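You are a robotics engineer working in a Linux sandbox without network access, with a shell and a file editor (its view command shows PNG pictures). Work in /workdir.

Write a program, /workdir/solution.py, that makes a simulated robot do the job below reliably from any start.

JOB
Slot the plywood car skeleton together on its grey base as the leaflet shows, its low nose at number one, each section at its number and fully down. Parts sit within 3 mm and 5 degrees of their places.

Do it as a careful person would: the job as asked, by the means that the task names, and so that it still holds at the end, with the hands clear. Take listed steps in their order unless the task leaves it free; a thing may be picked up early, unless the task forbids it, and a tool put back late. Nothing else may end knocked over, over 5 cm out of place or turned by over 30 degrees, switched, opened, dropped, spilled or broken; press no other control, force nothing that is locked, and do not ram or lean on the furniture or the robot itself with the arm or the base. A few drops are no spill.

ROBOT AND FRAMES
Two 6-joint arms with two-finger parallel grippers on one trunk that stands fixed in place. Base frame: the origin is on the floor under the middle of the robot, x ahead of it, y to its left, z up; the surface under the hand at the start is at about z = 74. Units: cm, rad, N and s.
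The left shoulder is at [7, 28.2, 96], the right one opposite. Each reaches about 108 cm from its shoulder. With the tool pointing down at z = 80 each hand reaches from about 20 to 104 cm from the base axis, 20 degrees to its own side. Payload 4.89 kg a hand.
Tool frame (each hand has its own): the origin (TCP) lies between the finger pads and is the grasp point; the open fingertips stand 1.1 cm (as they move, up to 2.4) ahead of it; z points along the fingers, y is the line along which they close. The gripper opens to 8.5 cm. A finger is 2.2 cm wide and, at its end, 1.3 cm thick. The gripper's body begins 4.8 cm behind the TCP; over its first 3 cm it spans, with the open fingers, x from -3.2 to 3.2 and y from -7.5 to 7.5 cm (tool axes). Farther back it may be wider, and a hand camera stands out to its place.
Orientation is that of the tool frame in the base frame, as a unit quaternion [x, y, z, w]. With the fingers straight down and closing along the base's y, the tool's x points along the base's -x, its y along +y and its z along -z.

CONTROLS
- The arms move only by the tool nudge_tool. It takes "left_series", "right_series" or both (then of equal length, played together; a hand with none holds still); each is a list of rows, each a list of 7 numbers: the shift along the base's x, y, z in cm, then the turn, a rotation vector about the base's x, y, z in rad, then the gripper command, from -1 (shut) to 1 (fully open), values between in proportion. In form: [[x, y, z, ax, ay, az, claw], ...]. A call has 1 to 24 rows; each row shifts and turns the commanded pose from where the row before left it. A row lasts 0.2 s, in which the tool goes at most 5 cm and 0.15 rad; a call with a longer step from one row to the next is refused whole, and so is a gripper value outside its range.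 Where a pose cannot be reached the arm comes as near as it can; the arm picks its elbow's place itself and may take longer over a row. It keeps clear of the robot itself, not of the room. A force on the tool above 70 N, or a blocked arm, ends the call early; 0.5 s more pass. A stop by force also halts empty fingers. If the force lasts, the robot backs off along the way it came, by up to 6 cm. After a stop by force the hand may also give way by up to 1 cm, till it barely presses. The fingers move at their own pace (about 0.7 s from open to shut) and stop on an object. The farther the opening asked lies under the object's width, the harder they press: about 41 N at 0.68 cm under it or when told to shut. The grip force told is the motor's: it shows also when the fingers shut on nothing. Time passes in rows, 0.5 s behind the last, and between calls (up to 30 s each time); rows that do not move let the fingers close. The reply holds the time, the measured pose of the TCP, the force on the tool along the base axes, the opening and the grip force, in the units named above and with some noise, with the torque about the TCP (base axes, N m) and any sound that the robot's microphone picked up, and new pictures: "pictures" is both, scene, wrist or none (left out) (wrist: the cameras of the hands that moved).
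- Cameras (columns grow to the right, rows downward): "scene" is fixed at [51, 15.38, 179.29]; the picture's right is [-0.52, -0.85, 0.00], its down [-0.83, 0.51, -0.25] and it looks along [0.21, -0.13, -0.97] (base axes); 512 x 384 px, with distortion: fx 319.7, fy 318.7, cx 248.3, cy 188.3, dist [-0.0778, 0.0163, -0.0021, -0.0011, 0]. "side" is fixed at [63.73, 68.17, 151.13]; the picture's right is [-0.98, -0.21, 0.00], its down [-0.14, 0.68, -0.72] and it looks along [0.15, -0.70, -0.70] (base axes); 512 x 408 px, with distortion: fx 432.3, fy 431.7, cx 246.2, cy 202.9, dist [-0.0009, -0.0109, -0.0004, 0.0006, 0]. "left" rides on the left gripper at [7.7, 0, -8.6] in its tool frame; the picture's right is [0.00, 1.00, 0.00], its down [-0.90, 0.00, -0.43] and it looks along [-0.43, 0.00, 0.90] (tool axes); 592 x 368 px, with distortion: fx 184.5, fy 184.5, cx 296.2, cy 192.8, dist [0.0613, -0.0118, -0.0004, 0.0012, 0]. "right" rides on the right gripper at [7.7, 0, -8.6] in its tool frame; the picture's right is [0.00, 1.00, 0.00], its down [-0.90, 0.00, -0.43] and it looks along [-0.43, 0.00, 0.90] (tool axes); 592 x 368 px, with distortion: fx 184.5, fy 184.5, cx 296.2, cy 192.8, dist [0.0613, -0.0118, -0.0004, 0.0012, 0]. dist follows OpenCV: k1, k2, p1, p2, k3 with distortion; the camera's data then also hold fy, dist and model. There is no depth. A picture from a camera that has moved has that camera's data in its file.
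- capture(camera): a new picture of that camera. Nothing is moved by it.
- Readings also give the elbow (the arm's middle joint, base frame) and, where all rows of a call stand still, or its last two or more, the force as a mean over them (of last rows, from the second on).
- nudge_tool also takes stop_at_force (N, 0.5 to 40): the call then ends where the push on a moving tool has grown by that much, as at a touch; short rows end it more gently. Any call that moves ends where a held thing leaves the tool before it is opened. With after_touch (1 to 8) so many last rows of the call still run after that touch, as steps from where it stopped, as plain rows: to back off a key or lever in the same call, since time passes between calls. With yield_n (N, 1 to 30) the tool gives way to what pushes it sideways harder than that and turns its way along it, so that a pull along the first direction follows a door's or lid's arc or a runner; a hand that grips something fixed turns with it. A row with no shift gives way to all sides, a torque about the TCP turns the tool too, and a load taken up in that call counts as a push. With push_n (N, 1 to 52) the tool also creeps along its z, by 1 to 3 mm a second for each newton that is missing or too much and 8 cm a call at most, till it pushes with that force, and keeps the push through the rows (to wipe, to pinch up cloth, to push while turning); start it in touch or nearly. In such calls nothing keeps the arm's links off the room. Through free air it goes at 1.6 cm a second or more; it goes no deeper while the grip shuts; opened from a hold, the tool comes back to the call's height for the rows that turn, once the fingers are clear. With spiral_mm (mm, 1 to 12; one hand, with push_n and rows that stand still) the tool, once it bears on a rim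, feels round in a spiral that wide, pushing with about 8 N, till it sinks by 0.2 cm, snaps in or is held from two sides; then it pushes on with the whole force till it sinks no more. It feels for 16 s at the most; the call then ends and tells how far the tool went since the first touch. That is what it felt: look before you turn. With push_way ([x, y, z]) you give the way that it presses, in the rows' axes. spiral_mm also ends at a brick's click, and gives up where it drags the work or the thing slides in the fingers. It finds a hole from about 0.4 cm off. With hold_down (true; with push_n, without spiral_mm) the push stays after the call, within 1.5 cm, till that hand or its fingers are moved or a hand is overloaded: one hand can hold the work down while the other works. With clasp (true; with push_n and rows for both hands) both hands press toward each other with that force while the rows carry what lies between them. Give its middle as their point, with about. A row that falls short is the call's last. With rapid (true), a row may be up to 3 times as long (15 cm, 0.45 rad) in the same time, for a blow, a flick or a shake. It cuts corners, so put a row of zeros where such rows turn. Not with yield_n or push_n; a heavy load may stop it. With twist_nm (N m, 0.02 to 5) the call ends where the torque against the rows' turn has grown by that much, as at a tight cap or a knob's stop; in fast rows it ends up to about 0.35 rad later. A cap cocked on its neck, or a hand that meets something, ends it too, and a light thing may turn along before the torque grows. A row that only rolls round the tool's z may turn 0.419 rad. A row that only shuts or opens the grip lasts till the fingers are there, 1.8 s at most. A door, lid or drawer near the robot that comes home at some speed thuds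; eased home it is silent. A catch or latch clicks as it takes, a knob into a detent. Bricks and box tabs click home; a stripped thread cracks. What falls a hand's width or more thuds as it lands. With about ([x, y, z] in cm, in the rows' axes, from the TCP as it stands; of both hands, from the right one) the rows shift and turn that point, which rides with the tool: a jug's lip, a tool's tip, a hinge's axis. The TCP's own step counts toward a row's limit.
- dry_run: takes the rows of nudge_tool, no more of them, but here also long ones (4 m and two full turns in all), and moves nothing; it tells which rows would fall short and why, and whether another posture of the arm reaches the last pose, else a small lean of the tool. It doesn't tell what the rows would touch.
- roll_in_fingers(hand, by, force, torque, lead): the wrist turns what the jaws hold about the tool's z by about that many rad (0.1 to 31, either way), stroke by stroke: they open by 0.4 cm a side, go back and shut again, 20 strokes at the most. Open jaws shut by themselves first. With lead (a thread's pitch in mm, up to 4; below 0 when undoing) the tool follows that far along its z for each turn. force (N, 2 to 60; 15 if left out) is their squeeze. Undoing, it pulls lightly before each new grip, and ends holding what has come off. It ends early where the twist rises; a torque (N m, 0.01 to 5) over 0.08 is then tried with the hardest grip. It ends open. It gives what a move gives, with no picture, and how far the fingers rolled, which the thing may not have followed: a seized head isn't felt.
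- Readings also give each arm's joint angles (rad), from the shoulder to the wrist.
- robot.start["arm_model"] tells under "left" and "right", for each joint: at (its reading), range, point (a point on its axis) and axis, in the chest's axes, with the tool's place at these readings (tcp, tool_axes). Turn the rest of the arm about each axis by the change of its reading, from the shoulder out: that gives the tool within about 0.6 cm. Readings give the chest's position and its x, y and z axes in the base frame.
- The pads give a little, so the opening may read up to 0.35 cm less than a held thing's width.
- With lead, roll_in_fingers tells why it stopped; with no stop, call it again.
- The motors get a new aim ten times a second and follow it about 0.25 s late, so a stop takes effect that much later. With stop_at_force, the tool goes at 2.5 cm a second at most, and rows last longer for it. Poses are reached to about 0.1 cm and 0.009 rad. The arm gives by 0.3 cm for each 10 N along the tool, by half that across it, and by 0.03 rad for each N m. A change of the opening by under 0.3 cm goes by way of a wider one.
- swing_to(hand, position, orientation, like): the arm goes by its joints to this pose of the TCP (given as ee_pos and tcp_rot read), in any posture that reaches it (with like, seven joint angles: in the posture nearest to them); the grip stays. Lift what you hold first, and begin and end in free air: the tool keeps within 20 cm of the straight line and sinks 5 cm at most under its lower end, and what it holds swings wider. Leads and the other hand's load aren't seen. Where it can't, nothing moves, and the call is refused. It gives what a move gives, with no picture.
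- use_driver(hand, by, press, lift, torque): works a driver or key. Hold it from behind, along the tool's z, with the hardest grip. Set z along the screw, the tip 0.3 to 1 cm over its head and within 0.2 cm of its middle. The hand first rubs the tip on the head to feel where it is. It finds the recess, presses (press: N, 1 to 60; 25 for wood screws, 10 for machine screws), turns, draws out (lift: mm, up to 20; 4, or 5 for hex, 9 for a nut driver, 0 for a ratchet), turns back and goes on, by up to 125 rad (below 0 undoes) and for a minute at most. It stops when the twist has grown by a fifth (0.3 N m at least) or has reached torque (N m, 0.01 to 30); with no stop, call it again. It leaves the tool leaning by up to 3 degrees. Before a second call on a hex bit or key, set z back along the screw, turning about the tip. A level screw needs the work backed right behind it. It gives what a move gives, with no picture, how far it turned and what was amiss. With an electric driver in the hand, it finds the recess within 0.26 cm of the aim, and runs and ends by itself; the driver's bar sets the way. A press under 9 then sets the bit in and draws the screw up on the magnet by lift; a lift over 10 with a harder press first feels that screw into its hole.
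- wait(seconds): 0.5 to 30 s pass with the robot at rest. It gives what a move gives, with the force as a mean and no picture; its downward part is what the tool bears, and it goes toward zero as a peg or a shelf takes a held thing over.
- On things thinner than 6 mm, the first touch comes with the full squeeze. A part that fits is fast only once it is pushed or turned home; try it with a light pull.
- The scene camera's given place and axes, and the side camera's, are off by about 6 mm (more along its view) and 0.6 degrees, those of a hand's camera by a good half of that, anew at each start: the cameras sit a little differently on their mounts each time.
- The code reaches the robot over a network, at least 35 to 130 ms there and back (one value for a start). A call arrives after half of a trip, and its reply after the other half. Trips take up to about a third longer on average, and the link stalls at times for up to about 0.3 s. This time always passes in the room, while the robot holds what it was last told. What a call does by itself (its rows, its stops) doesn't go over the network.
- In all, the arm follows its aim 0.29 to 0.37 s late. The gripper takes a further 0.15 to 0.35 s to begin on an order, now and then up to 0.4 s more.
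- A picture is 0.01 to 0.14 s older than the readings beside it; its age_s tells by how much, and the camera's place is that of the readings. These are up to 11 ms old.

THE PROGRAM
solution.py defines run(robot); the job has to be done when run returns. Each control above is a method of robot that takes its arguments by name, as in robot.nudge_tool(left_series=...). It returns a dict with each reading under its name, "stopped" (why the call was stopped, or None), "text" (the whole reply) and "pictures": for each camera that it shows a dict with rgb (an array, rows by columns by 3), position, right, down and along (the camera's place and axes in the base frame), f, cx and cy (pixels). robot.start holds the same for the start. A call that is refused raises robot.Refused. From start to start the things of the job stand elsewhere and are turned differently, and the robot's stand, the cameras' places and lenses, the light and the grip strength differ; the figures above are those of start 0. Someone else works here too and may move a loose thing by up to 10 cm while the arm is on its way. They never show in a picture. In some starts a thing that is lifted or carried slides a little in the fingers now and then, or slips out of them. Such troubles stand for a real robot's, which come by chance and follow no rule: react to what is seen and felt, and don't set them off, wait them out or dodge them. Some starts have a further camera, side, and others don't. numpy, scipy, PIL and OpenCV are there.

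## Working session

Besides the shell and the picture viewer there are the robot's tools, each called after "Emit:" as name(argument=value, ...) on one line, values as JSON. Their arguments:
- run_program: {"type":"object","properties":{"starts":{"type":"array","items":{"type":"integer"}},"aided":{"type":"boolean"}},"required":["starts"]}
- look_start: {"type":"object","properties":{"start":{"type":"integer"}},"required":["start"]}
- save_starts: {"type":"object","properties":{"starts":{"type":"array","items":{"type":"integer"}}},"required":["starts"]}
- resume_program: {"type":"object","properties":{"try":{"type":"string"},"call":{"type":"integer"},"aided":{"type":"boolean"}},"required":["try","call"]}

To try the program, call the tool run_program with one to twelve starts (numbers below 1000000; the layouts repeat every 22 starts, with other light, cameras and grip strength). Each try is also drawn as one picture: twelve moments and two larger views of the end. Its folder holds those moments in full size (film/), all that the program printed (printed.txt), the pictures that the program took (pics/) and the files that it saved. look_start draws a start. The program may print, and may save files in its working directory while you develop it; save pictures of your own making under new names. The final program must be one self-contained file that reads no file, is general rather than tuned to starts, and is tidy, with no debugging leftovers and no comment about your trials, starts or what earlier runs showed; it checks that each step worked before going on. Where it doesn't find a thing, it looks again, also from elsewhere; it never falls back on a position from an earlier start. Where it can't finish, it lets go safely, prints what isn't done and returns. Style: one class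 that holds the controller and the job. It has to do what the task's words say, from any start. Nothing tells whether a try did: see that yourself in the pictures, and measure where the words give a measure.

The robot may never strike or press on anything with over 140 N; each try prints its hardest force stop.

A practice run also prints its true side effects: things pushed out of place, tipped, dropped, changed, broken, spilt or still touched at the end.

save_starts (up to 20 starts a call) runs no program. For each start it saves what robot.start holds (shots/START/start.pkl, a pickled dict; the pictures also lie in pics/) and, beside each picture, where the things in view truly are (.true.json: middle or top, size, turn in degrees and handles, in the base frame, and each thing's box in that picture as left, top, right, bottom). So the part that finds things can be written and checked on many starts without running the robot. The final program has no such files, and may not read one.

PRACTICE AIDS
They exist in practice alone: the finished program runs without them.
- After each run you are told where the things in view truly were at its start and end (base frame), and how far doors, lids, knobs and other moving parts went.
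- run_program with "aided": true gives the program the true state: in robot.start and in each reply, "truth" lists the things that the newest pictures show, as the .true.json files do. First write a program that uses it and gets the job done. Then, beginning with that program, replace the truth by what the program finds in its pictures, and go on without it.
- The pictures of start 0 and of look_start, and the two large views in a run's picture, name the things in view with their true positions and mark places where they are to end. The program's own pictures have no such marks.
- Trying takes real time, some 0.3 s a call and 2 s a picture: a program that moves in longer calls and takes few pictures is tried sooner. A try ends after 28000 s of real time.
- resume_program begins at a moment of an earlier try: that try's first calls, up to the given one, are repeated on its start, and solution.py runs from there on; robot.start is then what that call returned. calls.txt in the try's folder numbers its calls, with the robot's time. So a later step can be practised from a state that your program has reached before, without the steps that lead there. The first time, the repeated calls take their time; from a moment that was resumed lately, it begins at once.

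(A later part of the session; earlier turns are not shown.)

Emit:
run_program(starts=[11,1,8,0,6,3,14,18,12,7,16,10])

```text
start 11: the program ran to its end; ended at 740 s after 370 calls; force stops 0; side effects: none; picture: runs/018_start11/film.png
truly, at the start (base frame, cm): wooden wheel disc middle [94.1, -33.6, 77.5], turned 3.0 degrees; wooden wheel disc middle [66.7, -31.0, 77.5], turned 12.0 degrees; wooden wheel disc middle [79.2, -35.5, 77.5], turned -109.0 degrees; wooden wheel disc middle [96.1, -17.7, 77.5], turned 76.0 degrees; plywood side profile middle [87.1, -9.5, 80.7], turned -90.0 degrees; plywood side profile middle [92.6, -9.5, 80.7], turned -90.0 degrees; plywood section middle [69.7, 19.5, 77.6], turned -90.0 degrees; plywood section middle [79.1, 19.5, 78.1], turned -90.0 degrees; plywood section middle [93.2, 19.5, 79.4], turned -90.0 degrees; plywood section middle [83.8, 19.5, 80.1], turned -90.0 degrees; plywood section middle [88.5, 19.5, 79.9], turned -90.0 degrees; plywood section middle [74.4, 19.5, 79.5], turned -90.0 degrees; plywood section middle [65.0, 19.5, 78.7], turned -90.0 degrees; grey skeleton base middle [72.0, -9.5, 76.7], turned -90.0 degrees; skeleton project board middle [79.1, -6.0, 75.7], turned -90.0 degrees
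truly, at the end (base frame, cm): wooden wheel disc middle [66.6, 1.1, 78.7], turned 90.0 degrees; wooden wheel disc middle [79.5, 1.0, 78.7], turned 90.0 degrees; wooden wheel disc middle [79.4, -20.0, 78.7], turned -90.0 degrees; wooden wheel disc middle [66.6, -19.9, 78.7], turned -90.0 degrees; plywood side profile middle [76.0, -9.4, 81.9], turned -90.0 degrees; plywood side profile middle [70.0, -9.4, 81.9], turned -90.0 degrees; plywood section middle [73.0, 3.2, 80.0], turned 180.0 degrees; plywood section middle [73.0, -1.0, 80.5], turned 180.0 degrees; plywood section middle [73.0, -5.2, 81.8], turned 180.0 degrees; plywood section middle [73.0, -9.4, 82.5], turned 180.0 degrees; plywood section middle [73.0, -13.6, 82.3], turned 180.0 degrees; plywood section middle [73.0, -17.8, 81.9], turned 180.0 degrees; plywood section middle [73.1, -22.0, 81.1], turned 180.0 degrees
calls | 370 | time | 739.5

start 1: the program ran to its end; ended at 777 s after 410 calls; force stops 0; side effects: none; picture: runs/018_start1/film.png
truly, at the start (base frame, cm): wooden wheel disc middle [94.7, -41.2, 76.7], turned 28.0 degrees; wooden wheel disc middle [79.6, -40.7, 76.7], turned -114.0 degrees; wooden wheel disc middle [100.1, -33.3, 77.5], turned 74.0 degrees; wooden wheel disc middle [80.2, -27.0, 77.5], turned 161.0 degrees; plywood side profile middle [92.1, -4.5, 80.7], turned -90.0 degrees; plywood side profile middle [97.6, -4.5, 80.7], turned -90.0 degrees; plywood section middle [74.7, 24.5, 77.6], turned -90.0 degrees; plywood section middle [84.1, 24.5, 78.1], turned -90.0 degrees; plywood section middle [98.2, 24.5, 79.4], turned -90.0 degrees; plywood section middle [88.8, 24.5, 80.1], turned -90.0 degrees; plywood section middle [93.5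, 24.5, 79.9], turned -90.0 degrees; plywood section middle [79.4, 24.5, 79.5], turned -90.0 degrees; plywood section middle [70.0, 24.5, 78.7], turned -90.0 degrees; grey skeleton base middle [77.0, -4.5, 76.7], turned -90.0 degrees; skeleton project board middle [84.1, -1.0, 75.7], turned -90.0 degrees
truly, at the end (base frame, cm): wooden wheel disc middle [71.6, 5.9, 78.7], turned 90.0 degrees; wooden wheel disc middle [84.3, -15.0, 78.7], turned -90.0 degrees; wooden wheel disc middle [71.6, -15.1, 78.7], turned 90.0 degrees; wooden wheel disc middle [84.4, 5.9, 78.7], turned 89.0 degrees; plywood side profile middle [81.0, -4.5, 81.9], turned -90.0 degrees; plywood side profile middle [75.0, -4.5, 81.9], turned -90.0 degrees; plywood section middle [77.9, 8.1, 80.0], turned -180.0 degrees; plywood section middle [77.9, 3.9, 80.5], turned 180.0 degrees; plywood section middle [77.9, -0.3, 81.8], turned 0.0 degrees; plywood section middle [77.9, -4.5, 82.5], turned 180.0 degrees; plywood section middle [77.9, -8.7, 82.3], turned 0.0 degrees; plywood section middle [78.0, -12.9, 81.9], turned 180.0 degrees; plywood section middle [78.0, -17.1, 81.1], turned 180.0 degrees
calls | 410 | time | 777.1 | place_plate ('it does not sit in its place') | place_plate ('it does not sit in its place')

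start 8: the program ran to its end; ended at 739 s after 384 calls; force stops 0; side effects: none; picture: runs/018_start8/film.png
truly, at the start (base frame, cm): wooden wheel disc middle [60.0, -32.6, 76.7], turned -78.0 degrees; wooden wheel disc middle [79.3, -33.7, 77.5], turned -4.0 degrees; wooden wheel disc middle [102.3, -24.8, 74.7], turned -106.0 degrees; wooden wheel disc middle [90.1, 1.2, 77.5], turned -92.0 degrees; plywood side profile middle [87.1, -4.5, 80.7], turned -90.0 degrees; plywood side profile middle [92.6, -4.5, 80.7], turned -90.0 degrees; plywood section middle [69.7, 24.5, 77.6], turned -90.0 degrees; plywood section middle [79.1, 24.5, 78.1], turned -90.0 degrees; plywood section middle [93.2, 24.5, 79.4], turned -90.0 degrees; plywood section middle [83.8, 24.5, 80.1], turned -90.0 degrees; plywood section middle [88.5, 24.5, 79.9], turned -90.0 degrees; plywood section middle [74.4, 24.5, 79.5], turned -90.0 degrees; plywood section middle [65.0, 24.5, 78.7], turned -90.0 degrees; grey skeleton base middle [72.0, -4.5, 76.7], turned -90.0 degrees; skeleton project board middle [79.1, -1.0, 75.7], turned -90.0 degrees
truly, at the end (base frame, cm): wooden wheel disc middle [66.6, 6.0, 78.7], turned -90.0 degrees; wooden wheel disc middle [79.4, -14.9, 78.7], turned 90.0 degrees; wooden wheel disc middle [66.6, -15.0, 78.7], turned 90.0 degrees; wooden wheel disc middle [79.5, 6.0, 78.7], turned 90.0 degrees; plywood side profile middle [76.0, -4.4, 81.9], turned -90.0 degrees; plywood side profile middle [70.0, -4.4, 81.9], turned -90.0 degrees; plywood section middle [73.0, 8.2, 80.0], turned 180.0 degrees; plywood section middle [73.0, 4.0, 80.5], turned 180.0 degrees; plywood section middle [73.0, -0.2, 81.8], turned 180.0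 degrees; plywood section middle [73.0, -4.4, 82.5], turned 180.0 degrees; plywood section middle [73.0, -8.6, 82.3], turned 180.0 degrees; plywood section middle [73.0, -12.8, 81.9], turned 180.0 degrees; plywood section middle [73.0, -17.0, 81.1], turned 180.0 degrees
calls | 384 | time | 739.1

start 0: the program ran to its end; ended at 718 s after 370 calls; force stops 0; side effects: none; picture: runs/018_start0/film.png
truly, at the start (base frame, cm): wooden wheel disc middle [65.5, -23.4, 77.5], turned -131.0 degrees; wooden wheel disc middle [75.5, -35.8, 74.7], turned 178.0 degrees; wooden wheel disc middle [93.9, -26.0, 77.5], turned 57.0 degrees; wooden wheel disc middle [91.1, -35.2, 76.7], turned 86.0 degrees; plywood side profile middle [87.1, 0.5, 80.7], turned -90.0 degrees; plywood side profile middle [92.6, 0.5, 80.7], turned -90.0 degrees; plywood section middle [69.7, 29.5, 77.6], turned -90.0 degrees; plywood section middle [79.1, 29.5, 78.1], turned -90.0 degrees; plywood section middle [93.2, 29.5, 79.4], turned -90.0 degrees; plywood section middle [83.8, 29.5, 80.1], turned -90.0 degrees; plywood section middle [88.5, 29.5, 79.9], turned -90.0 degrees; plywood section middle [74.4, 29.5, 79.5], turned -90.0 degrees; plywood section middle [65.0, 29.5, 78.7], turned -90.0 degrees; grey skeleton base middle [72.0, 0.5, 76.7], turned -90.0 degrees; skeleton project board middle [79.1, 4.0, 75.7], turned -90.0 degrees
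truly, at the end (base frame, cm): wooden wheel disc middle [79.4, 11.0, 78.7], turned -90.0 degrees; wooden wheel disc middle [66.6, -10.0, 78.7], turned -90.0 degrees; wooden wheel disc middle [79.4, -10.0, 78.7], turned -90.0 degrees; wooden wheel disc middle [66.6, 11.1, 78.7], turned 90.0 degrees; plywood side profile middle [76.0, 0.6, 81.9], turned -90.0 degrees; plywood side profile middle [70.0, 0.6, 81.9], turned -90.0 degrees; plywood section middle [73.0, 13.2, 80.0], turned 180.0 degrees; plywood section middle [73.0, 9.0, 80.5], turned 180.0 degrees; plywood section middle [73.0, 4.8, 81.8], turned -180.0 degrees; plywood section middle [73.0, 0.6, 82.5], turned -180.0 degrees; plywood section middle [73.0, -3.6, 82.3], turned -180.0 degrees; plywood section middle [73.0, -7.8, 81.9], turned -180.0 degrees; plywood section middle [73.0, -12.0, 81.1], turned 180.0 degrees
calls | 370 | time | 718.0

start 6: the program ran to its end; ended at 723 s after 368 calls; force stops 0; side effects: none; picture: runs/018_start6/film.png
truly, at the start (base frame, cm): wooden wheel disc middle [64.4, -18.0, 77.5], turned 16.0 degrees; wooden wheel disc middle [75.1, -30.1, 74.7], turned -18.0 degrees; wooden wheel disc middle [94.4, -21.9, 77.5], turned -71.0 degrees; wooden wheel disc middle [88.0, -19.2, 77.5], turned 78.0 degrees; plywood side profile middle [87.1, 5.5, 80.7], turned -90.0 degrees; plywood side profile middle [92.6, 5.5, 80.7], turned -90.0 degrees; plywood section middle [69.7, 34.5, 77.6], turned -90.0 degrees; plywood section middle [79.1, 34.5, 78.1], turned -90.0 degrees; plywood section middle [93.2, 34.5, 79.4], turned -90.0 degrees; plywood section middle [83.8, 34.5, 80.1], turned -90.0 degrees; plywood section middle [88.5,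 34.5, 79.9], turned -90.0 degrees; plywood section middle [74.4, 34.5, 79.5], turned -90.0 degrees; plywood section middle [65.0, 34.5, 78.7], turned -90.0 degrees; grey skeleton base middle [72.0, 5.5, 76.7], turned -90.0 degrees; skeleton project board middle [79.1, 9.0, 75.7], turned -90.0 degrees
truly, at the end (base frame, cm): wooden wheel disc middle [79.3, 16.0, 78.7], turned -90.0 degrees; wooden wheel disc middle [66.6, -5.0, 78.7], turned 90.0 degrees; wooden wheel disc middle [66.6, 16.0, 78.7], turned -90.0 degrees; wooden wheel disc middle [79.3, -5.0, 78.7], turned -90.0 degrees; plywood side profile middle [75.9, 5.5, 81.9], turned -90.0 degrees; plywood side profile middle [69.9, 5.5, 81.9], turned -90.0 degrees; plywood section middle [72.9, 18.0, 80.0], turned -180.0 degrees; plywood section middle [72.9, 13.8, 80.5], turned -180.0 degrees; plywood section middle [73.0, 9.6, 81.8], turned -180.0 degrees; plywood section middle [73.0, 5.4, 82.5], turned -180.0 degrees; plywood section middle [73.0, 1.2, 82.3], turned -180.0 degrees; plywood section middle [73.0, -3.0, 81.9], turned -180.0 degrees; plywood section middle [72.9, -7.2, 81.1], turned 180.0 degrees
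calls | 368 | time | 723.3

start 3: the program ran to its end; ended at 880 s after 410 calls; force stops 0; side effects: bk wheel0 on the floor; picture: runs/018_start3/film.png
truly, at the start (base frame, cm): wooden wheel disc middle [64.4, -44.8, 76.7], turned 24.0 degrees; wooden wheel disc middle [94.3, -33.0, 77.5], turned -99.0 degrees; wooden wheel disc middle [100.5, -11.3, 76.7], turned -120.0 degrees; wooden wheel disc middle [78.0, -32.2, 77.5], turned -151.0 degrees; plywood side profile middle [87.1, -9.5, 80.7], turned -90.0 degrees; plywood side profile middle [92.6, -9.5, 80.7], turned -90.0 degrees; plywood section middle [69.7, 19.5, 77.6], turned -90.0 degrees; plywood section middle [79.1, 19.5, 78.1], turned -90.0 degrees; plywood section middle [93.2, 19.5, 79.4], turned -90.0 degrees; plywood section middle [83.8, 19.5, 80.1], turned -90.0 degrees; plywood section middle [88.5, 19.5, 79.9], turned -90.0 degrees; plywood section middle [74.4, 19.5, 79.5], turned -90.0 degrees; plywood section middle [65.0, 19.5, 78.7], turned -90.0 degrees; grey skeleton base middle [72.0, -9.5, 76.7], turned -90.0 degrees; skeleton project board middle [79.1, -6.0, 75.7], turned -90.0 degrees
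truly, at the end (base frame, cm): wooden wheel disc middle [8.3, -177.8, 2.7], turned -99.0 degrees; wooden wheel disc middle [79.3, -20.0, 78.7], turned -90.0 degrees; wooden wheel disc middle [66.6, 1.1, 78.7], turned -90.0 degrees; wooden wheel disc middle [79.4, 1.0, 78.7], turned 90.0 degrees; plywood side profile middle [75.9, -9.5, 81.9], turned -90.0 degrees; plywood side profile middle [70.0, -9.4, 81.9], turned -90.0 degrees; plywood section middle [69.7, 19.5, 77.6], turned -90.0 degrees; plywood section middle [79.1, 19.5, 78.1], turned -90.0 degrees; plywood section middle [93.2, 19.5, 79.4], turned -90.0 degrees; plywood section middle [83.8, 19.5, 80.1], turned -90.0 degrees; plywood section middle [88.5, 19.5, 79.9], turned -90.0 degrees; plywood section middle [74.4, 19.5, 79.5], turned -90.0 degrees; plywood section middle [65.0, 19.5, 78.7], turned -90.0 degrees
Not done: the near rear wheel is not in place. Last try: no wheel was found within reach.
Not done: section 1 is not in place.
Not done: section 2 is not in place.
Not done: section 3 is not in place.
Not done: section 4 is not in place.
Not done: section 5 is not in place.
Not done: section 6 is not in place.
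Not done: section 7 is not in place.
calls | 410 | time | 879.9 | place_wheel ('it slipped out of the fingers') | place_wheel ('no wheel was found within reach') | place_wheel ('no wheel was found within reach') | place_wheel ('no wheel was found within reach') | place_wheel ('no wheel was found within reach') | place_wheel ('no wheel was found within reach') | place_wheel ('no wheel was found within reach') | place_wheel ('no wheel was found within reach') | place_wheel ('no wheel was found within reach')

start 14: the program ran to its end; ended at 708 s after 376 calls; force stops 0; side effects: none; picture: runs/018_start14/film.png
truly, at the start (base frame, cm): wooden wheel disc middle [70.2, -43.3, 76.7], turned 55.0 degrees; wooden wheel disc middle [102.6, -22.2, 76.7], turned 40.0 degrees; wooden wheel disc middle [59.8, -13.3, 76.7], turned -88.0 degrees; wooden wheel disc middle [103.0, -32.1, 76.7], turned 5.0 degrees; plywood side profile middle [87.1, -9.5, 80.7], turned -90.0 degrees; plywood side profile middle [92.6, -9.5, 80.7], turned -90.0 degrees; plywood section middle [69.7, 19.5, 77.6], turned -90.0 degrees; plywood section middle [79.1, 19.5, 78.1], turned -90.0 degrees; plywood section middle [93.2, 19.5, 79.4], turned -90.0 degrees; plywood section middle [83.8, 19.5, 80.1], turned -90.0 degrees; plywood section middle [88.5, 19.5, 79.9], turned -90.0 degrees; plywood section middle [74.4, 19.5, 79.5], turned -90.0 degrees; plywood section middle [65.0, 19.5, 78.7], turned -90.0 degrees; grey skeleton base middle [72.0, -9.5, 76.7], turned -90.0 degrees; skeleton project board middle [79.1, -6.0, 75.7], turned -90.0 degrees
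truly, at the end (base frame, cm): wooden wheel disc middle [79.4, -20.1, 78.7], turned -90.0 degrees; wooden wheel disc middle [66.6, -20.0, 78.7], turned 90.0 degrees; wooden wheel disc middle [79.4, 1.0, 78.7], turned -90.0 degrees; wooden wheel disc middle [66.6, 0.9, 78.7], turned -90.0 degrees; plywood side profile middle [76.0, -9.5, 81.9], turned -90.0 degrees; plywood side profile middle [70.0, -9.6, 81.9], turned -90.0 degrees; plywood section middle [72.9, 3.1, 80.0], turned -180.0 degrees; plywood section middle [72.9, -1.2, 80.5], turned -179.0 degrees; plywood section middle [72.9, -5.4, 81.8], turned -180.0 degrees; plywood section middle [72.9, -9.5, 82.5], turned -180.0 degrees; plywood section middle [73.0, -13.8, 82.3], turned -180.0 degrees; plywood section middle [73.0, -17.9, 81.9], turned -180.0 degrees; plywood section middle [73.0, -22.1, 81.1], turned -180.0 degrees
calls | 376 | time | 707.9

start 18: the program ran to its end; ended at 741 s after 382 calls; force stops 0; side effects: none; picture: runs/018_start18/film.png
truly, at the start (base frame, cm): wooden wheel disc middle [83.8, -8.5, 77.5], turned 84.0 degrees; wooden wheel disc middle [66.2, -29.3, 76.7], turned 134.0 degrees; wooden wheel disc middle [84.0, -15.1, 77.5], turned 7.0 degrees; wooden wheel disc middle [97.5, 9.6, 76.7], turned -98.0 degrees; plywood side profile middle [87.1, 5.5, 80.7], turned -90.0 degrees; plywood side profile middle [92.6, 5.5, 80.7], turned -90.0 degrees; plywood section middle [69.7, 34.5, 77.6], turned -90.0 degrees; plywood section middle [79.1, 34.5, 78.1], turned -90.0 degrees; plywood section middle [93.2, 34.5, 79.4], turned -90.0 degrees; plywood section middle [83.8, 34.5, 80.1], turned -90.0 degrees; plywood section middle [88.5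, 34.5, 79.9], turned -90.0 degrees; plywood section middle [74.4, 34.5, 79.5], turned -90.0 degrees; plywood section middle [65.0, 34.5, 78.7], turned -90.0 degrees; grey skeleton base middle [72.0, 5.5, 76.7], turned -90.0 degrees; skeleton project board middle [79.1, 9.0, 75.7], turned -90.0 degrees
truly, at the end (base frame, cm): wooden wheel disc middle [79.4, 15.9, 78.7], turned -90.0 degrees; wooden wheel disc middle [66.6, 16.1, 78.7], turned 90.0 degrees; wooden wheel disc middle [79.3, -5.0, 78.7], turned 90.0 degrees; wooden wheel disc middle [66.6, -5.1, 78.7], turned -90.0 degrees; plywood side profile middle [76.0, 5.5, 81.9], turned -90.0 degrees; plywood side profile middle [70.0, 5.5, 81.9], turned -90.0 degrees; plywood section middle [73.0, 18.0, 80.0], turned 180.0 degrees; plywood section middle [73.0, 13.8, 80.5], turned 180.0 degrees; plywood section middle [73.0, 9.7, 81.8], turned 180.0 degrees; plywood section middle [73.0, 5.4, 82.5], turned 180.0 degrees; plywood section middle [72.9, 1.2, 82.3], turned 180.0 degrees; plywood section middle [72.9, -2.9, 81.9], turned -180.0 degrees; plywood section middle [73.0, -7.2, 81.1], turned 180.0 degrees
calls | 382 | time | 740.8

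start 12: the program ran to its end; ended at 719 s after 369 calls; force stops 0; side effects: none; picture: runs/018_start12/film.png
truly, at the start (base frame, cm): wooden wheel disc middle [92.3, -35.6, 76.7], turned 1.0 degrees; wooden wheel disc middle [82.3, -14.8, 77.5], turned 103.0 degrees; wooden wheel disc middle [93.9, -29.1, 77.5], turned 46.0 degrees; wooden wheel disc middle [71.1, -35.3, 76.7], turned 49.0 degrees; plywood side profile middle [87.1, 0.5, 80.7], turned -90.0 degrees; plywood side profile middle [92.6, 0.5, 80.7], turned -90.0 degrees; plywood section middle [69.7, 29.5, 77.6], turned -90.0 degrees; plywood section middle [79.1, 29.5, 78.1], turned -90.0 degrees; plywood section middle [93.2, 29.5, 79.4], turned -90.0 degrees; plywood section middle [83.8, 29.5, 80.1], turned -90.0 degrees; plywood section middle [88.5, 29.5, 79.9], turned -90.0 degrees; plywood section middle [74.4, 29.5, 79.5], turned -90.0 degrees; plywood section middle [65.0, 29.5, 78.7], turned -90.0 degrees; grey skeleton base middle [72.0, 0.5, 76.7], turned -90.0 degrees; skeleton project board middle [79.1, 4.0, 75.7], turned -90.0 degrees
truly, at the end (base frame, cm): wooden wheel disc middle [66.6, -10.1, 78.7], turned -90.0 degrees; wooden wheel disc middle [79.4, -10.0, 78.7], turned 90.0 degrees; wooden wheel disc middle [79.4, 10.9, 78.7], turned -90.0 degrees; wooden wheel disc middle [66.6, 10.9, 78.7], turned 90.0 degrees; plywood side profile middle [76.0, 0.5, 81.9], turned -90.0 degrees; plywood side profile middle [70.0, 0.5, 81.9], turned -90.0 degrees; plywood section middle [73.0, 13.1, 80.0], turned -180.0 degrees; plywood section middle [72.9, 8.9, 80.5], turned -180.0 degrees; plywood section middle [72.9, 4.7, 81.8], turned 180.0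 degrees; plywood section middle [73.0, 0.5, 82.5], turned -180.0 degrees; plywood section middle [73.0, -3.7, 82.3], turned -180.0 degrees; plywood section middle [73.0, -7.9, 81.9], turned -180.0 degrees; plywood section middle [73.0, -12.1, 81.1], turned -180.0 degrees
calls | 369 | time | 719.0

start 7: the program ran to its end; ended at 742 s after 385 calls; force stops 0; side effects: none; picture: runs/018_start7/film.png
truly, at the start (base frame, cm): wooden wheel disc middle [79.1, -40.3, 76.7], turned -60.0 degrees; wooden wheel disc middle [102.2, -29.4, 76.7], turned 91.0 degrees; wooden wheel disc middle [67.9, -39.3, 76.7], turned -118.0 degrees; wooden wheel disc middle [70.4, -30.7, 77.5], turned 149.0 degrees; plywood side profile middle [87.1, -4.5, 80.7], turned -90.0 degrees; plywood side profile middle [92.6, -4.5, 80.7], turned -90.0 degrees; plywood section middle [69.7, 24.5, 77.6], turned -90.0 degrees; plywood section middle [79.1, 24.5, 78.1], turned -90.0 degrees; plywood section middle [93.2, 24.5, 79.4], turned -90.0 degrees; plywood section middle [83.8, 24.5, 80.1], turned -90.0 degrees; plywood section middle [88.5, 24.5, 79.9], turned -90.0 degrees; plywood section middle [74.4, 24.5, 79.5], turned -90.0 degrees; plywood section middle [65.0, 24.5, 78.7], turned -90.0 degrees; grey skeleton base middle [72.0, -4.5, 76.7], turned -90.0 degrees; skeleton project board middle [79.1, -1.0, 75.7], turned -90.0 degrees
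truly, at the end (base frame, cm): wooden wheel disc middle [79.4, 6.0, 78.7], turned -90.0 degrees; wooden wheel disc middle [66.6, -15.0, 78.7], turned 90.0 degrees; wooden wheel disc middle [66.6, 5.9, 78.7], turned 90.0 degrees; wooden wheel disc middle [79.4, -15.1, 78.7], turned 90.0 degrees; plywood side profile middle [76.0, -4.5, 81.9], turned -90.0 degrees; plywood side profile middle [70.0, -4.5, 81.9], turned -90.0 degrees; plywood section middle [72.9, 8.1, 80.0], turned -180.0 degrees; plywood section middle [72.9, 3.9, 80.5], turned -180.0 degrees; plywood section middle [73.0, -0.3, 81.8], turned -180.0 degrees; plywood section middle [73.0, -4.5, 82.5], turned -180.0 degrees; plywood section middle [73.0, -8.7, 82.3], turned -180.0 degrees; plywood section middle [73.0, -12.9, 81.9], turned -180.0 degrees; plywood section middle [73.0, -17.1, 81.1], turned -180.0 degrees
calls | 385 | time | 742.3

start 16: the program ran to its end; ended at 690 s after 362 calls; force stops 0; side effects: none; picture: runs/018_start16/film.png
truly, at the start (base frame, cm): wooden wheel disc middle [67.5, -29.5, 77.5], turned 29.0 degrees; wooden wheel disc middle [87.6, -35.2, 76.7], turned 143.0 degrees; wooden wheel disc middle [76.1, -22.2, 77.5], turned 33.0 degrees; wooden wheel disc middle [69.4, -22.5, 77.5], turned -145.0 degrees; plywood side profile middle [87.1, 0.5, 80.7], turned -90.0 degrees; plywood side profile middle [92.6, 0.5, 80.7], turned -90.0 degrees; plywood section middle [69.7, 29.5, 77.6], turned -90.0 degrees; plywood section middle [79.1, 29.5, 78.1], turned -90.0 degrees; plywood section middle [93.2, 29.5, 79.4], turned -90.0 degrees; plywood section middle [83.8, 29.5, 80.1], turned -90.0 degrees; plywood section middle [88.5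, 29.5, 79.9], turned -90.0 degrees; plywood section middle [74.4, 29.5, 79.5], turned -90.0 degrees; plywood section middle [65.0, 29.5, 78.7], turned -90.0 degrees; grey skeleton base middle [72.0, 0.5, 76.7], turned -90.0 degrees
truly, at the end (base frame, cm): wooden wheel disc middle [66.6, 11.1, 78.7], turned 90.0 degrees; wooden wheel disc middle [66.6, -9.9, 78.7], turned -90.0 degrees; wooden wheel disc middle [79.4, -10.0, 78.7], turned 90.0 degrees; wooden wheel disc middle [79.3, 11.1, 78.7], turned 90.0 degrees; plywood side profile middle [75.9, 0.6, 81.9], turned -90.0 degrees; plywood side profile middle [69.9, 0.5, 81.9], turned -90.0 degrees; plywood section middle [72.9, 13.1, 80.0], turned -180.0 degrees; plywood section middle [72.9, 9.0, 80.5], turned -180.0 degrees; plywood section middle [72.9, 4.8, 81.8], turned -180.0 degrees; plywood section middle [73.0, 0.5, 82.5], turned -180.0 degrees; plywood section middle [72.9, -3.6, 82.3], turned -180.0 degrees; plywood section middle [73.0, -7.9, 81.9], turned -180.0 degrees; plywood section middle [73.0, -12.1, 81.1], turned -180.0 degrees
calls | 362 | time | 689.8

start 10: the program ran to its end; ended at 779 s after 408 calls; force stops 0; side effects: none; picture: runs/018_start10/film.png
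truly, at the start (base frame, cm): wooden wheel disc middle [83.9, -15.9, 77.5], turned -107.0 degrees; wooden wheel disc middle [71.7, -22.7, 77.5], turned -56.0 degrees; wooden wheel disc middle [101.8, -19.3, 76.7], turned -115.0 degrees; wooden wheel disc middle [91.8, -20.5, 77.5], turned 104.0 degrees; plywood side profile middle [87.1, 0.5, 80.7], turned -90.0 degrees; plywood side profile middle [92.6, 0.5, 80.7], turned -90.0 degrees; plywood section middle [69.7, 29.5, 77.6], turned -90.0 degrees; plywood section middle [79.1, 29.5, 78.1], turned -90.0 degrees; plywood section middle [93.2, 29.5, 79.4], turned -90.0 degrees; plywood section middle [83.8, 29.5, 80.1], turned -90.0 degrees; plywood section middle [88.5, 29.5, 79.9], turned -90.0 degrees; plywood section middle [74.4, 29.5, 79.5], turned -90.0 degrees; plywood section middle [65.0, 29.5, 78.7], turned -90.0 degrees; grey skeleton base middle [72.0, 0.5, 76.7], turned -90.0 degrees; skeleton project board middle [79.1, 4.0, 75.7], turned -90.0 degrees
truly, at the end (base frame, cm): wooden wheel disc middle [79.4, -10.1, 78.7], turned -90.0 degrees; wooden wheel disc middle [66.6, -10.0, 78.7], turned -90.0 degrees; wooden wheel disc middle [66.6, 10.9, 78.7], turned -90.0 degrees; wooden wheel disc middle [79.4, 11.0, 78.7], turned 89.0 degrees; plywood side profile middle [76.0, 0.4, 81.9], turned -90.0 degrees; plywood side profile middle [70.0, 0.4, 81.9], turned -90.0 degrees; plywood section middle [73.0, 13.0, 80.0], turned -180.0 degrees; plywood section middle [73.0, 8.8, 80.5], turned -180.0 degrees; plywood section middle [73.0, 4.6, 81.8], turned -180.0 degrees; plywood section middle [73.0, 0.5, 82.5], turned -180.0 degrees; plywood section middle [73.0, -3.8, 82.3], turned -180.0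 degrees; plywood section middle [73.0, -8.0, 81.9], turned -180.0 degrees; plywood section middle [73.0, -12.2, 81.1], turned -180.0 degrees
calls | 408 | time | 779.5 | place_wheel ('it did not go down') | place_wheel ('it did not go down')
```

```bash
cd /workdir; cp solution.py w/sol_018.py; n=$(grep -n 'slipped' runs/018_start3/log.txt | head -1 | cut -d: -f1); sed -n "$((n-16)),$((n+1))p" runs/018_start3/log.txt | cut -c1-330; echo; for n in $(grep -n '!! place' runs/018_start1/log.txt | cut -d: -f1); do sed -n "$((n-14)),$((n+1))p" runs/018_start1/log.txt | cut -c1-220; done
```

```text
   fit_wheel  share 1.0 moved [-0.46  0.43  0.03] [ 0.21  0.   -6.4 ]  at [ -7.61 -35.36   0.73] x[0.92, 0.4, -0.0] y[-0.4, 0.92, 0.0] z[0.0, -0.0, 1.0]
   fit_wheel  share 0.96 moved [0.06 0.16 0.02] [-0.07  0.   14.35]  at [  6.01 -22.83   1.52] x[0.87, 0.49, -0.0] y[-0.49, 0.87, -0.0] z[-0.0, 0.0, 1.0]
== place_wheel the far front wheel
   plan_wheel (0s) cost=0.4 width=5.4 gape=7.2 hand=right index=8 grip [-0.  -0.   0.4] [ 0.  0. -1.]
#107 t203 R n7 d[-15.31   2.66  -7.38] r0.539 g7.2  -> [ -7.75 -35.41  15.2 ] F[-0.5, 0.8, 0.4] T[-0.01, 0.0, -0.01] o7.2 0.1N
#108 capture right
   fit_wheel  share 0.93 moved [-0.05  0.04 -0.  ] [ 0.06  0.   -0.02]  at [ -7.67 -35.34   0.73] x[0.92, 0.4, -0.0] y[-0.4, 0.92, 0.0] z[0.0, -0.0, 1.0]
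#109 t208 R n19 d[ 0.08  0.06 -9.07] r0.000 g7.2 {'stop_at_force': 5} -> [ -7.74 -35.53   6.01] F[0.0, 0.4, 0.5] T[-0.03, -0.02, 0.0] o7.2 0.0N
#110 capture right
   fit_wheel  share 0.93 moved [ 0.01 -0.    0.  ] [-0.32 -0.    0.06]  at [ -7.65 -35.34   0.73] x[0.92, 0.4, -0.0] y[-0.4, 0.92, -0.0] z[0.0, 0.0, 1.0]
#111 t210 R n5 d[ 0.09  0.18 -2.08] r0.000 g7.2 {'stop_at_force': 5} -> [ -7.67 -35.25   4.06] F[0.3, 0.3, 0.5] T[0.0, 0.01, 0.0] o7.2 0.0N
#112 t212 R n6 d[ 0.02 -0.1  -2.93] r0.000 g7.2 {'stop_at_force': 5} -> [ -7.54 -35.3    0.96] F[0.7, 0.3, 0.1] T[0.01, 0.01, 0.01] o7.2 0.0N
#113 t214 R n1 d[0. 0. 0.] r0.000 g0.0  -> [ -7.54 -35.3    0.99] F[0.02, -0.12, 0.15] T[0.02, 0.02, 0.01] o5.35 31.7N
#114 t216 R n6 d[0.  0.  2.8] r0.000 g0.0 {'stop_at_force': 15} -> [ -7.66 -35.33   3.86] F[-0.3, -0.3, -0.3] T[0.02, 0.03, 0.0] o5.35 32.0N
#115 t220 R n23 d[14.96 45.85 12.9 ] r1.982 g0.0  -> [ -0.82 -14.52  16.93] F[-0.1, -0.6, -0.3] T[0.06, -0.05, 0.04] o0.02 25.7N heard: thud, thud stopped in row 15 (right hand): the held thing left the tool; the commanded pose is now the measured one
#116 t222 R n1 d[0 0 0] r0.000 g4.2 {'seconds': 1.5} -> [ -0.86 -14.78  16.93] F[0.06, -0.12, 0.16] T[0.01, 0.01, -0.02] o0.02 25.7N heard: thud
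!! place_wheel RuntimeError('it slipped out of the fingers')
== inspect

     base in that view [0.97] [ 0.   -0.07] -0.06
#75 t133 R n3 d[ 0.   0.  -0.3] r0.000 g0.0  -> [-2.02 -8.31 12.84] F[-0.68, 0.25, -0.72] T[-0.09, 0.01, -0.01] o0.42 30.2N
#76 t134 R n3 d[-0.01  0.   -0.3 ] r0.000 g0.0  -> [-1.95 -8.3  12.53] F[-0.29, 0.12, -0.02] T[0.05, 0.04, 0.04] o0.42 30.5N
#77 t135 R n3 d[ 0.   0.  -0.3] r0.000 g0.0  -> [-1.97 -8.41 12.36] F[-2.19, 0.0, 3.49] T[0.14, 0.24, 0.11] o0.42 30.5N
#78 t137 R n3 d[-0.07  0.   -0.3 ] r0.000 g0.0  -> [-2.06 -8.37 12.  ] F[-0.82, 0.28, 0.08] T[-0.08, 0.06, 0.12] o0.42 30.3N
#79 t138 R n3 d[-0.02  0.   -0.3 ] r0.000 g0.0  -> [-2.07 -8.36 11.57] F[-0.61, 0.17, -0.88] T[-0.06, 0.03, 0.12] o0.42 30.5N
#80 t140 R n4 d[ 0.04  0.11 -1.56] r0.000 g0.0 {'stop_at_force': 5} -> [-2.09 -8.23 10.08] F[-0.3, 0.4, 0.1] T[-0.05, 0.09, 0.07] o0.42 30.0N stopped in row 4 (right hand): the force on the tool changed by as much as was
#81 t141 R n1 d[0. 0. 0.] r0.000 g1.1  -> [-2.08 -8.24  9.98] F[-0.28, -0.17, 0.24] T[0.02, -0.01, -0.03] o1.06 0.0N
#82 t142 R n3 d[0. 0. 3.] r0.000 g1.1  -> [-2.05 -8.17 13.04] F[0.0, 0.5, 0.3] T[0.04, 0.04, 0.01] o1.06 0.1N
#83 capture left
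#84 capture right
   fit_plate the near side profile share [0.61 0.63] moved [-0.14 -0.39 -0.15] [-1.72  0.83 -0.78] misfit 0.29 at [-1.61 -0.14 -0.15] x[0.01, 1.0, -0.01] y[-1.0, 0.01, -0.03] z[-0.03, 0.01, 1.0]
   fit_plate the near side profile share [0.58 0.63] moved [-0.13 -0.39 -1.02] [-1.71  0.75 -0.78] misfit 1.05 at [-1.61 -0.13 -0.12] x[0.01, 1.0, -0.01] y[-1.0, 0.01, -0.03] z[-0.03, 0.01, 1.0]
   fit_plate the near side profile share [0.29 0.62] moved [ 0.52 -0.36 -0.79] [-1.76 -4.19 -0.72] misfit 1.05 at [-1.64  0.52  1.01] x[0.01, 1.0, 0.07] y[-1.0, 0.01, -0.03] z[-0.03, -0.07, 1.0]
!! place_plate RuntimeError('it does not sit in its place')
== find_plate the near side profile
#282 t520 L n1 d[-0.08  0.13  0.05] r0.000 g0.0  -> [-5.64  4.18 17.01] F[-0.2, -0.1, -1.0] T[-0.01, 0.01, 0.0] o0.41 30.2N
#283 t521 L n1 d[-0.07  0.01 -0.02] r0.000 g0.0  -> [-5.76  4.3  16.97] F[-0.5, -0.2, -0.1] T[-0.01, 0.03, 0.05] o0.41 29.4N
#284 t522 L n1 d[ 0.05 -0.11  0.02] r0.000 g0.0  -> [-5.78  4.19 16.98] F[0.0, -1.0, -0.9] T[-0.03, 0.01, -0.02] o0.41 29.7N
#285 t524 L n3 d[ 0.06  0.   -1.15] r0.000 g0.0 {'stop_at_force': 5} -> [-5.73  4.17 15.78] F[0.0, -0.1, -0.2] T[-0.02, 0.04, 0.02] o0.41 29.5N
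#286 t526 L n8 d[ 0.01  0.02 -2.95] r0.000 g0.0 {'stop_at_force': 5} -> [-5.75  4.11 12.76] F[-0.2, 1.0, 0.3] T[0.0, -0.03, 0.0] o0.41 29.8N
#287 t528 L n8 d[ 0.03  0.06 -2.93] r0.000 g0.0 {'stop_at_force': 5} -> [-5.64  4.23  9.86] F[0.1, -0.7, 0.5] T[-0.03, 0.05, 0.01] o0.41 29.2N
#288 t530 L n8 d[-0.07 -0.04 -2.82] r0.000 g0.0 {'stop_at_force': 5} -> [-5.89  4.25  7.08] F[1.3, -1.8, 0.8] T[0.01, -0.11, -0.03] o0.41 29.8N
#289 t532 L n1 d[0. 0. 0.] r0.000 g1.1  -> [-5.86  4.23  6.99] F[0.56, -0.17, 0.49] T[0.01, -0.01, 0.0] o1.1 0.1N
#290 t533 L n3 d[0. 0. 3.] r0.000 g1.1  -> [-5.85  4.12  9.93] F[0.5, -0.2, -0.2] T[-0.01, 0.02, 0.0] o1.1 0.1N
#291 capture left
#292 capture right
   fit_plate section 3 share [0.73 0.62] moved [-0.07  0.07 -0.02] [-0.1  -0.49  0.15] misfit 0.14 at [0.93 4.27 1.18] x[1.0, 0.0, 0.01] y[-0.0, 1.0, -0.0] z[-0.01, 0.0, 1.0]
   fit_plate section 3 share [0.76 0.7 ] moved [-0.01  0.33 -1.05] [ 0.25 -0.4   2.17] misfit 1.12 at [0.99 4.53 1.05] x[1.0, 0.04, 0.01] y[-0.04, 1.0, 0.0] z[-0.01, -0.0, 1.0]
   fit_plate section 3 share [0.74 0.25] moved [-0.23  0.37 -0.02] [0.63 2.44 2.45] misfit 0.44 at [0.77 4.57 2.98] x[1.0, 0.04, -0.04] y[-0.04, 1.0, 0.01] z[0.04, -0.01, 1.0]
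!! place_plate RuntimeError('it does not sit in its place')
== find_plate section 3
```

```bash
cd /workdir; n=$(grep -n '!! place' runs/018_start10/log.txt | head -1 | cut -d: -f1); sed -n "$((n-32)),$((n+42))p" runs/018_start10/log.txt | cut -c1-200
```

```text
#188 t340 R n3 d[0. 0. 4.] r0.000 g6.3  -> [-6.18 10.52  7.04] F[0.5, -0.3, 0.5] T[-0.02, 0.02, 0.0] o6.35 0.1N
#189 capture right
   fit_wheel  share 0.71 moved [-0.06  0.08  0.  ] [-0.22  0.    0.08]  at [-5.48 10.44  2.7 ] x[-0.0, 1.0, -0.0] y[-1.0, -0.0, -0.0] z[-0.0, -0.0, 1.0]
== place_wheel the near rear wheel
   plan_wheel (3s) cost=2.7 width=5.4 gape=7.2 hand=right index=1 grip [-0.    0.71  0.84] [ 0.   -0.64 -0.77]
#190 t344 R n3 d[0.   0.   8.87] r0.000 g6.3  -> [-6.29 10.52 16.1 ] F[0.4, -0.9, -0.3] T[0.0, 0.02, -0.01] o6.35 0.0N
#191 t350 R n24 d[  2.95 -18.61   0.34] r3.159 g7.2  -> [-3.   -8.26 16.33] F[0.0, 0.0, -0.2] T[-0.02, 0.0, 0.02] o7.25 0.2N
#192 t355 R n21 d[  2.37 -15.51  -0.75] r2.633 g7.2  -> [ -0.54 -23.81  15.55] F[0.0, 0.5, 0.3] T[-0.02, 0.02, 0.01] o7.25 0.1N
#193 capture right
   fit_wheel  share 0.92 moved [ 0.03  0.02 -0.  ] [ 0.21 -0.    0.21]  at [ -0.37 -23.19   1.53] x[-0.56, 0.83, 0.0] y[-0.83, -0.56, -0.0] z[-0.0, -0.0, 1.0]
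#194 t359 R n17 d[-0.41  0.23 -8.17] r0.000 g7.2 {'stop_at_force': 5} -> [ -0.99 -23.62   7.42] F[0.5, 0.4, 0.5] T[0.02, 0.0, -0.02] o7.25 0.1N
#195 capture right
   fit_wheel  share 1.0 moved [ 0. -0.  0.] [ 0.51  0.   -0.08]  at [ -0.36 -23.18   1.53] x[-0.56, 0.83, 0.0] y[-0.83, -0.56, 0.01] z[0.01, 0.0, 1.0]
#196 t360 R n2 d[ 0.04  0.04 -0.03] r0.013 g7.2  -> [ -1.   -23.5    7.39] F[0.2, 0.3, 0.6] T[-0.01, -0.04, -0.01] o7.25 0.2N
#197 t362 R n5 d[ 0.06 -0.07 -2.2 ] r0.000 g7.2 {'stop_at_force': 5} -> [ -0.86 -23.63   5.17] F[1.3, -0.4, -0.7] T[-0.02, 0.01, -0.01] o7.25 0.2N
#198 t364 R n6 d[-0.08  0.06 -2.78] r0.000 g7.2 {'stop_at_force': 5} -> [ -0.92 -23.63   2.36] F[0.3, -0.7, 0.0] T[-0.01, -0.02, -0.01] o7.25 0.1N
#199 t366 R n1 d[0. 0. 0.] r0.000 g0.0  -> [ -0.92 -23.64   2.37] F[0.09, -0.01, 0.16] T[0.02, 0.01, 0.02] o5.4 28.4N
#200 t368 R n6 d[0.  0.  2.8] r0.000 g0.0 {'stop_at_force': 15} -> [ -0.96 -23.63   5.11] F[-0.8, 0.1, -0.7] T[0.03, 0.0, 0.0] o5.4 28.9N
#201 t373 R n24 d[-2.22  5.68 12.22] r2.514 g0.0  -> [ -3.2  -17.92  17.51] F[0.2, -0.4, 0.5] T[-0.02, -0.01, -0.04] o5.4 28.7N
#202 t379 R n24 d[-2.81  7.17 -0.  ] r3.173 g0.0  -> [ -6.1  -10.66  17.46] F[-0.3, -0.4, -0.6] T[-0.02, 0.03, 0.02] o5.4 28.6N
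#203 t380 R n2 d[-0.12  0.3  -0.  ] r0.132 g0.0  -> [ -6.24 -10.43  17.46] F[0.9, -0.4, 0.1] T[0.02, -0.02, 0.02] o5.4 29.1N
#204 capture right
   fit_wheel  share 0.76 moved [-0.23 -0.04  0.13] [ 4.2 -0.   0.5]  at [ -5.48 -10.66  16.76] x[-0.01, 1.0, 0.0] y[-1.0, -0.01, 0.08] z[0.08, -0.0, 1.0]
#205 t381 R n3 d[ 0.03  0.16 -0.32] r0.076 g0.0  -> [ -6.2  -10.22  17.12] F[-0.9, -0.3, 0.5] T[0.02, -0.01, 0.0] o5.4 28.8N
#206 t386 R n20 d[-0.01 -0.05 -9.78] r0.000 g0.0 {'stop_at_force': 5} -> [ -6.13 -10.14   7.34] F[-0.6, 0.6, -0.2] T[-0.02, 0.01, -0.03] o5.4 29.1N
#207 t388 R n6 d[-0.08 -0.13 -2.8 ] r0.000 g0.0 {'stop_at_force': 5} -> [ -6.26 -10.41   4.61] F[0.1, -0.3, 0.2] T[0.01, -0.02, 0.0] o5.4 29.1N
#208 capture right
   fit_wheel  share 0.42 moved [ 0.44 -0.2   0.66] [10.12 -0.   -0.65]  at [ -5.25 -10.2    4.63] x[0.01, 1.0, -0.0] y[-0.99, 0.01, 0.17] z[0.17, 0.0, 0.99]
#209 t389 R n1 d[ 0.05  0.14 -0.07] r0.000 g0.0  -> [ -6.21 -10.23   4.5 ] F[-0.3, -0.5, -0.6] T[-0.03, -0.01, -0.02] o5.4 28.3N
#210 t390 R n3 d[ 0.   0.  -0.3] r0.000 g0.0  -> [ -6.25 -10.22   4.32] F[-0.45, -0.25, 2.91] T[-0.04, -0.04, 0.01] o5.4 28.6N
#211 t392 R n3 d[-0.   0.  -0.3] r0.000 g0.0  -> [ -6.21 -10.22   4.31] F[-2.49, -0.4, 7.81] T[-0.03, -0.04, 0.0] o5.4 28.5N
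#212 t393 R n3 d[-0.08  0.   -0.3 ] r0.000 g0.0  -> [ -6.26 -10.2    4.28] F[-0.02, -0.97, 12.92] T[-0.03, -0.26, -0.04] o5.4 28.8N
!! place_wheel RuntimeError('it did not go down')
== place_wheel the near rear wheel
#213 t395 R n7 d[ 0.05 -0.07 12.86] r0.021 g0.0  -> [ -6.22 -10.3   16.38] F[-0.2, 0.2, -0.5] T[0.04, 0.02, -0.01] o5.4 29.0N
#214 capture right
   fit_wheel  share 0.91 moved [ 0.23  0.09 -0.11] [-2.41  0.   -0.99]  at [ -5.51 -10.29  15.62] x[0.02, 1.0, 0.01] y[-1.0, 0.02, -0.03] z[-0.03, -0.01, 1.0]
#215 t396 R n2 d[ 0.13 -0.22  0.9 ] r0.031 g0.0  -> [ -6.15 -10.55  17.31] F[-0.4, 0.1, -0.9] T[-0.03, -0.02, 0.02] o5.4 28.4N
#216 t401 R n20 d[ 0.06  0.03 -9.83] r0.000 g0.0 {'stop_at_force': 5} -> [ -6.15 -10.59   7.51] F[0.2, -0.5, -0.5] T[0.01, -0.04, 0.0] o5.4 28.5N
#217 t403 R n6 d[ 0.06  0.07 -2.83] r0.000 g0.0 {'stop_at_force': 5} -> [ -6.14 -10.42   4.66] F[-0.3, -1.0, -0.1] T[-0.04, -0.01, 0.01] o5.4 27.9N
#218 capture right
   fit_wheel  share 0.22 moved [ 0.49 -0.11  0.58] [ 11.95   0.   -22.53]  at [-5.35 -9.92  4.47] x[0.38, 0.93, -0.03] y[-0.9, 0.37, 0.2] z[0.2, -0.05, 0.98]
#219 t404 R n1 d[ 0.05 -0.1   0.02] r0.000 g0.0  -> [ -6.03 -10.56   4.63] F[0.5, 0.3, -0.6] T[-0.01, 0.01, -0.02] o5.4 29.1N
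#220 t405 R n3 d[ 0.   0.  -0.3] r0.000 g0.0  -> [ -5.95 -10.58   4.44] F[-0.02, -0.19, -0.35] T[0.0, -0.01, -0.01] o5.4 29.2N
#221 t407 R n3 d[ 0.   0.  -0.3] r0.000 g0.0  -> [ -5.96 -10.57   4.41] F[-0.61, -0.22, 4.98] T[-0.01, -0.01, -0.06] o5.4 29.0N
#222 t408 R n3 d[-0.01  0.   -0.3 ] r0.000 g0.0  -> [ -5.96 -10.54   4.39] F[-1.13, -0.89, 11.46] T[-0.04, -0.14, -0.03] o5.4 28.6N
!! place_wheel RuntimeError('it did not go down')
== place_wheel the near rear wheel
#223 t410 R n7 d[-0.13  0.04 12.89] r0.021 g0.0  -> [ -6.13 -10.38  16.74] F[0.3, 0.1, -0.4] T[0.04, 0.01, 0.04] o5.4 28.7N
#224 capture right
   fit_wheel  share 0.79 moved [-0.05 -0.06 -0.07] [0.84 0.   0.16]  at [ -5.39 -10.43  15.88] x[-0.01, 1.0, -0.01] y[-1.0, -0.01, 0.02] z[0.02, 0.01, 1.0]
#225 t411 R n2 d[-0.03 -0.07  0.6 ] r0.025 g0.0  -> [ -6.14 -10.5   17.33] F[-0.1, 0.4, 0.2] T[-0.05, 0.02, 0.0] o5.4 28.4N
#226 t416 R n20 d[-0.02  0.06 -9.79] r0.000 g0.0 {'stop_at_force': 5} -> [ -6.2  -10.49   7.45] F[0.4, 0.2, 0.2] T[-0.04, -0.03, 0.01] o5.4 28.8N
#227 t418 R n6 d[ 0.04  0.05 -2.71] r0.000 g0.0 {'stop_at_force': 5} -> [ -6.09 -10.52   4.84] F[0.3, -0.7, 0.2] T[-0.03, 0.0, -0.03] o5.4 28.9N
#228 capture right
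   fit_wheel  share 0.35 moved [ 0.67 -0.14  0.36] [ 6.15  0.   -3.01]  at [-5.19 -9.9   4.35] x[0.06, 1.0, -0.02] y[-0.99, 0.06, 0.11] z[0.11, 0.01, 0.99]
#229 t419 R n1 d[-0.07  0.08 -0.1 ] r0.000 g0.0  -> [ -6.2  -10.49   4.74] F[0.0, 0.1, 0.6] T[0.03, -0.02, 0.03] o5.4 28.9N
#230 t420 R n3 d[ 0.   0.  -0.3] r0.000 g0.0  -> [ -6.19 -10.43   4.42] F[0.06, -0.19, -0.35] T[0.03, 0.01, 0.0] o5.4 28.5N
#231 t422 R n3 d[ 0.   0.  -0.3] r0.000 g0.0  -> [ -6.32 -10.4    4.25] F[-1.39, -0.11, 2.88] T[0.0, 0.0, -0.01] o5.4 29.5N
#232 t423 R n3 d[-0.04  0.   -0.3 ] r0.000 g0.0  -> [ -6.32 -10.43   3.73] F[-3.26, -0.14, 4.11] T[0.02, 0.12, 0.04] o5.4 28.4N
#233 t424 R n3 d[-0.11  0.   -0.18] r0.000 g0.0  -> [ -6.38 -10.43   3.67] F[-0.21, -0.09, -0.11] T[0.02, -0.02, -0.01] o5.4 28.6N
#234 t426 R n3 d[ 0.    0.   -0.13] r0.000 g0.0  -> [ -6.38 -10.42   3.55] F[0.0, -0.03, 0.03] T[0.0, -0.03, 0.03] o5.4 28.5N
#235 t427 R n1 d[0. 0. 0.] r0.000 g6.3  -> [ -6.39 -10.42   3.47] F[-0.18, 0.09, 0.47] T[0.01, -0.01, 0.0] o6.36 0.0N
#236 t428 R n3 d[0. 0. 4.] r0.000 g6.3  -> [ -6.35 -10.41   7.42] F[-0.4, 0.3, 0.0] T[0.0, 0.01, 0.04] o6.36 0.1N
#237 capture right
   fit_wheel  share 0.52 moved [ 0.06 -0.13  0.  ] [-0.02 -0.   -4.97]  at [ -5.27 -10.44   2.7 ] x[0.09, 1.0, -0.01] y[-1.0, 0.09, -0.0] z[-0.0, 0.01, 1.0]
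== inspect
#238 t430 R n3 d[0.  0.  8.5] r0.000 g6.3  -> [ -6.27 -10.51  15.97] F[0.5, 0.1, -0.9] T[-0.01, -0.01, 0.01] o6.36 0.1N
#239 t435 R n24 d[-2.47 19.51  1.41] r3.152 g8.5  -> [-8.78  9.11 17.44] F[-0.6, -0.6, -0.7] T[-0.01, 0.02, 0.04] o8.54 0.0N
#240 t436 R n1 d[0. 0. 0.] r0.000 g8.5  -> [-8.78  9.11 17.46] F[-0.04, 0.06, -0.06] T[-0.02, -0.01, -0.01] o8.54 0.1N
#241 capture right
#242 t439 R n9 d[ 22.46 -19.13   0.94] r0.614 g8.5  -> [ 13.69 -10.01  18.32] F[0.4, 0.1, 0.5] T[0.03, 0.0, 0.01] o8.54 0.0N
#243 capture right
#244 t443 R n19 d[ 0.36 -3.1  -3.45] r2.271 g8.5  -> [ 14.01 -13.07  14.94] F[-0.5, -0.7, 0.1] T[-0.01, -0.01, 0.0] o8.54 0.0N
#245 capture right
```

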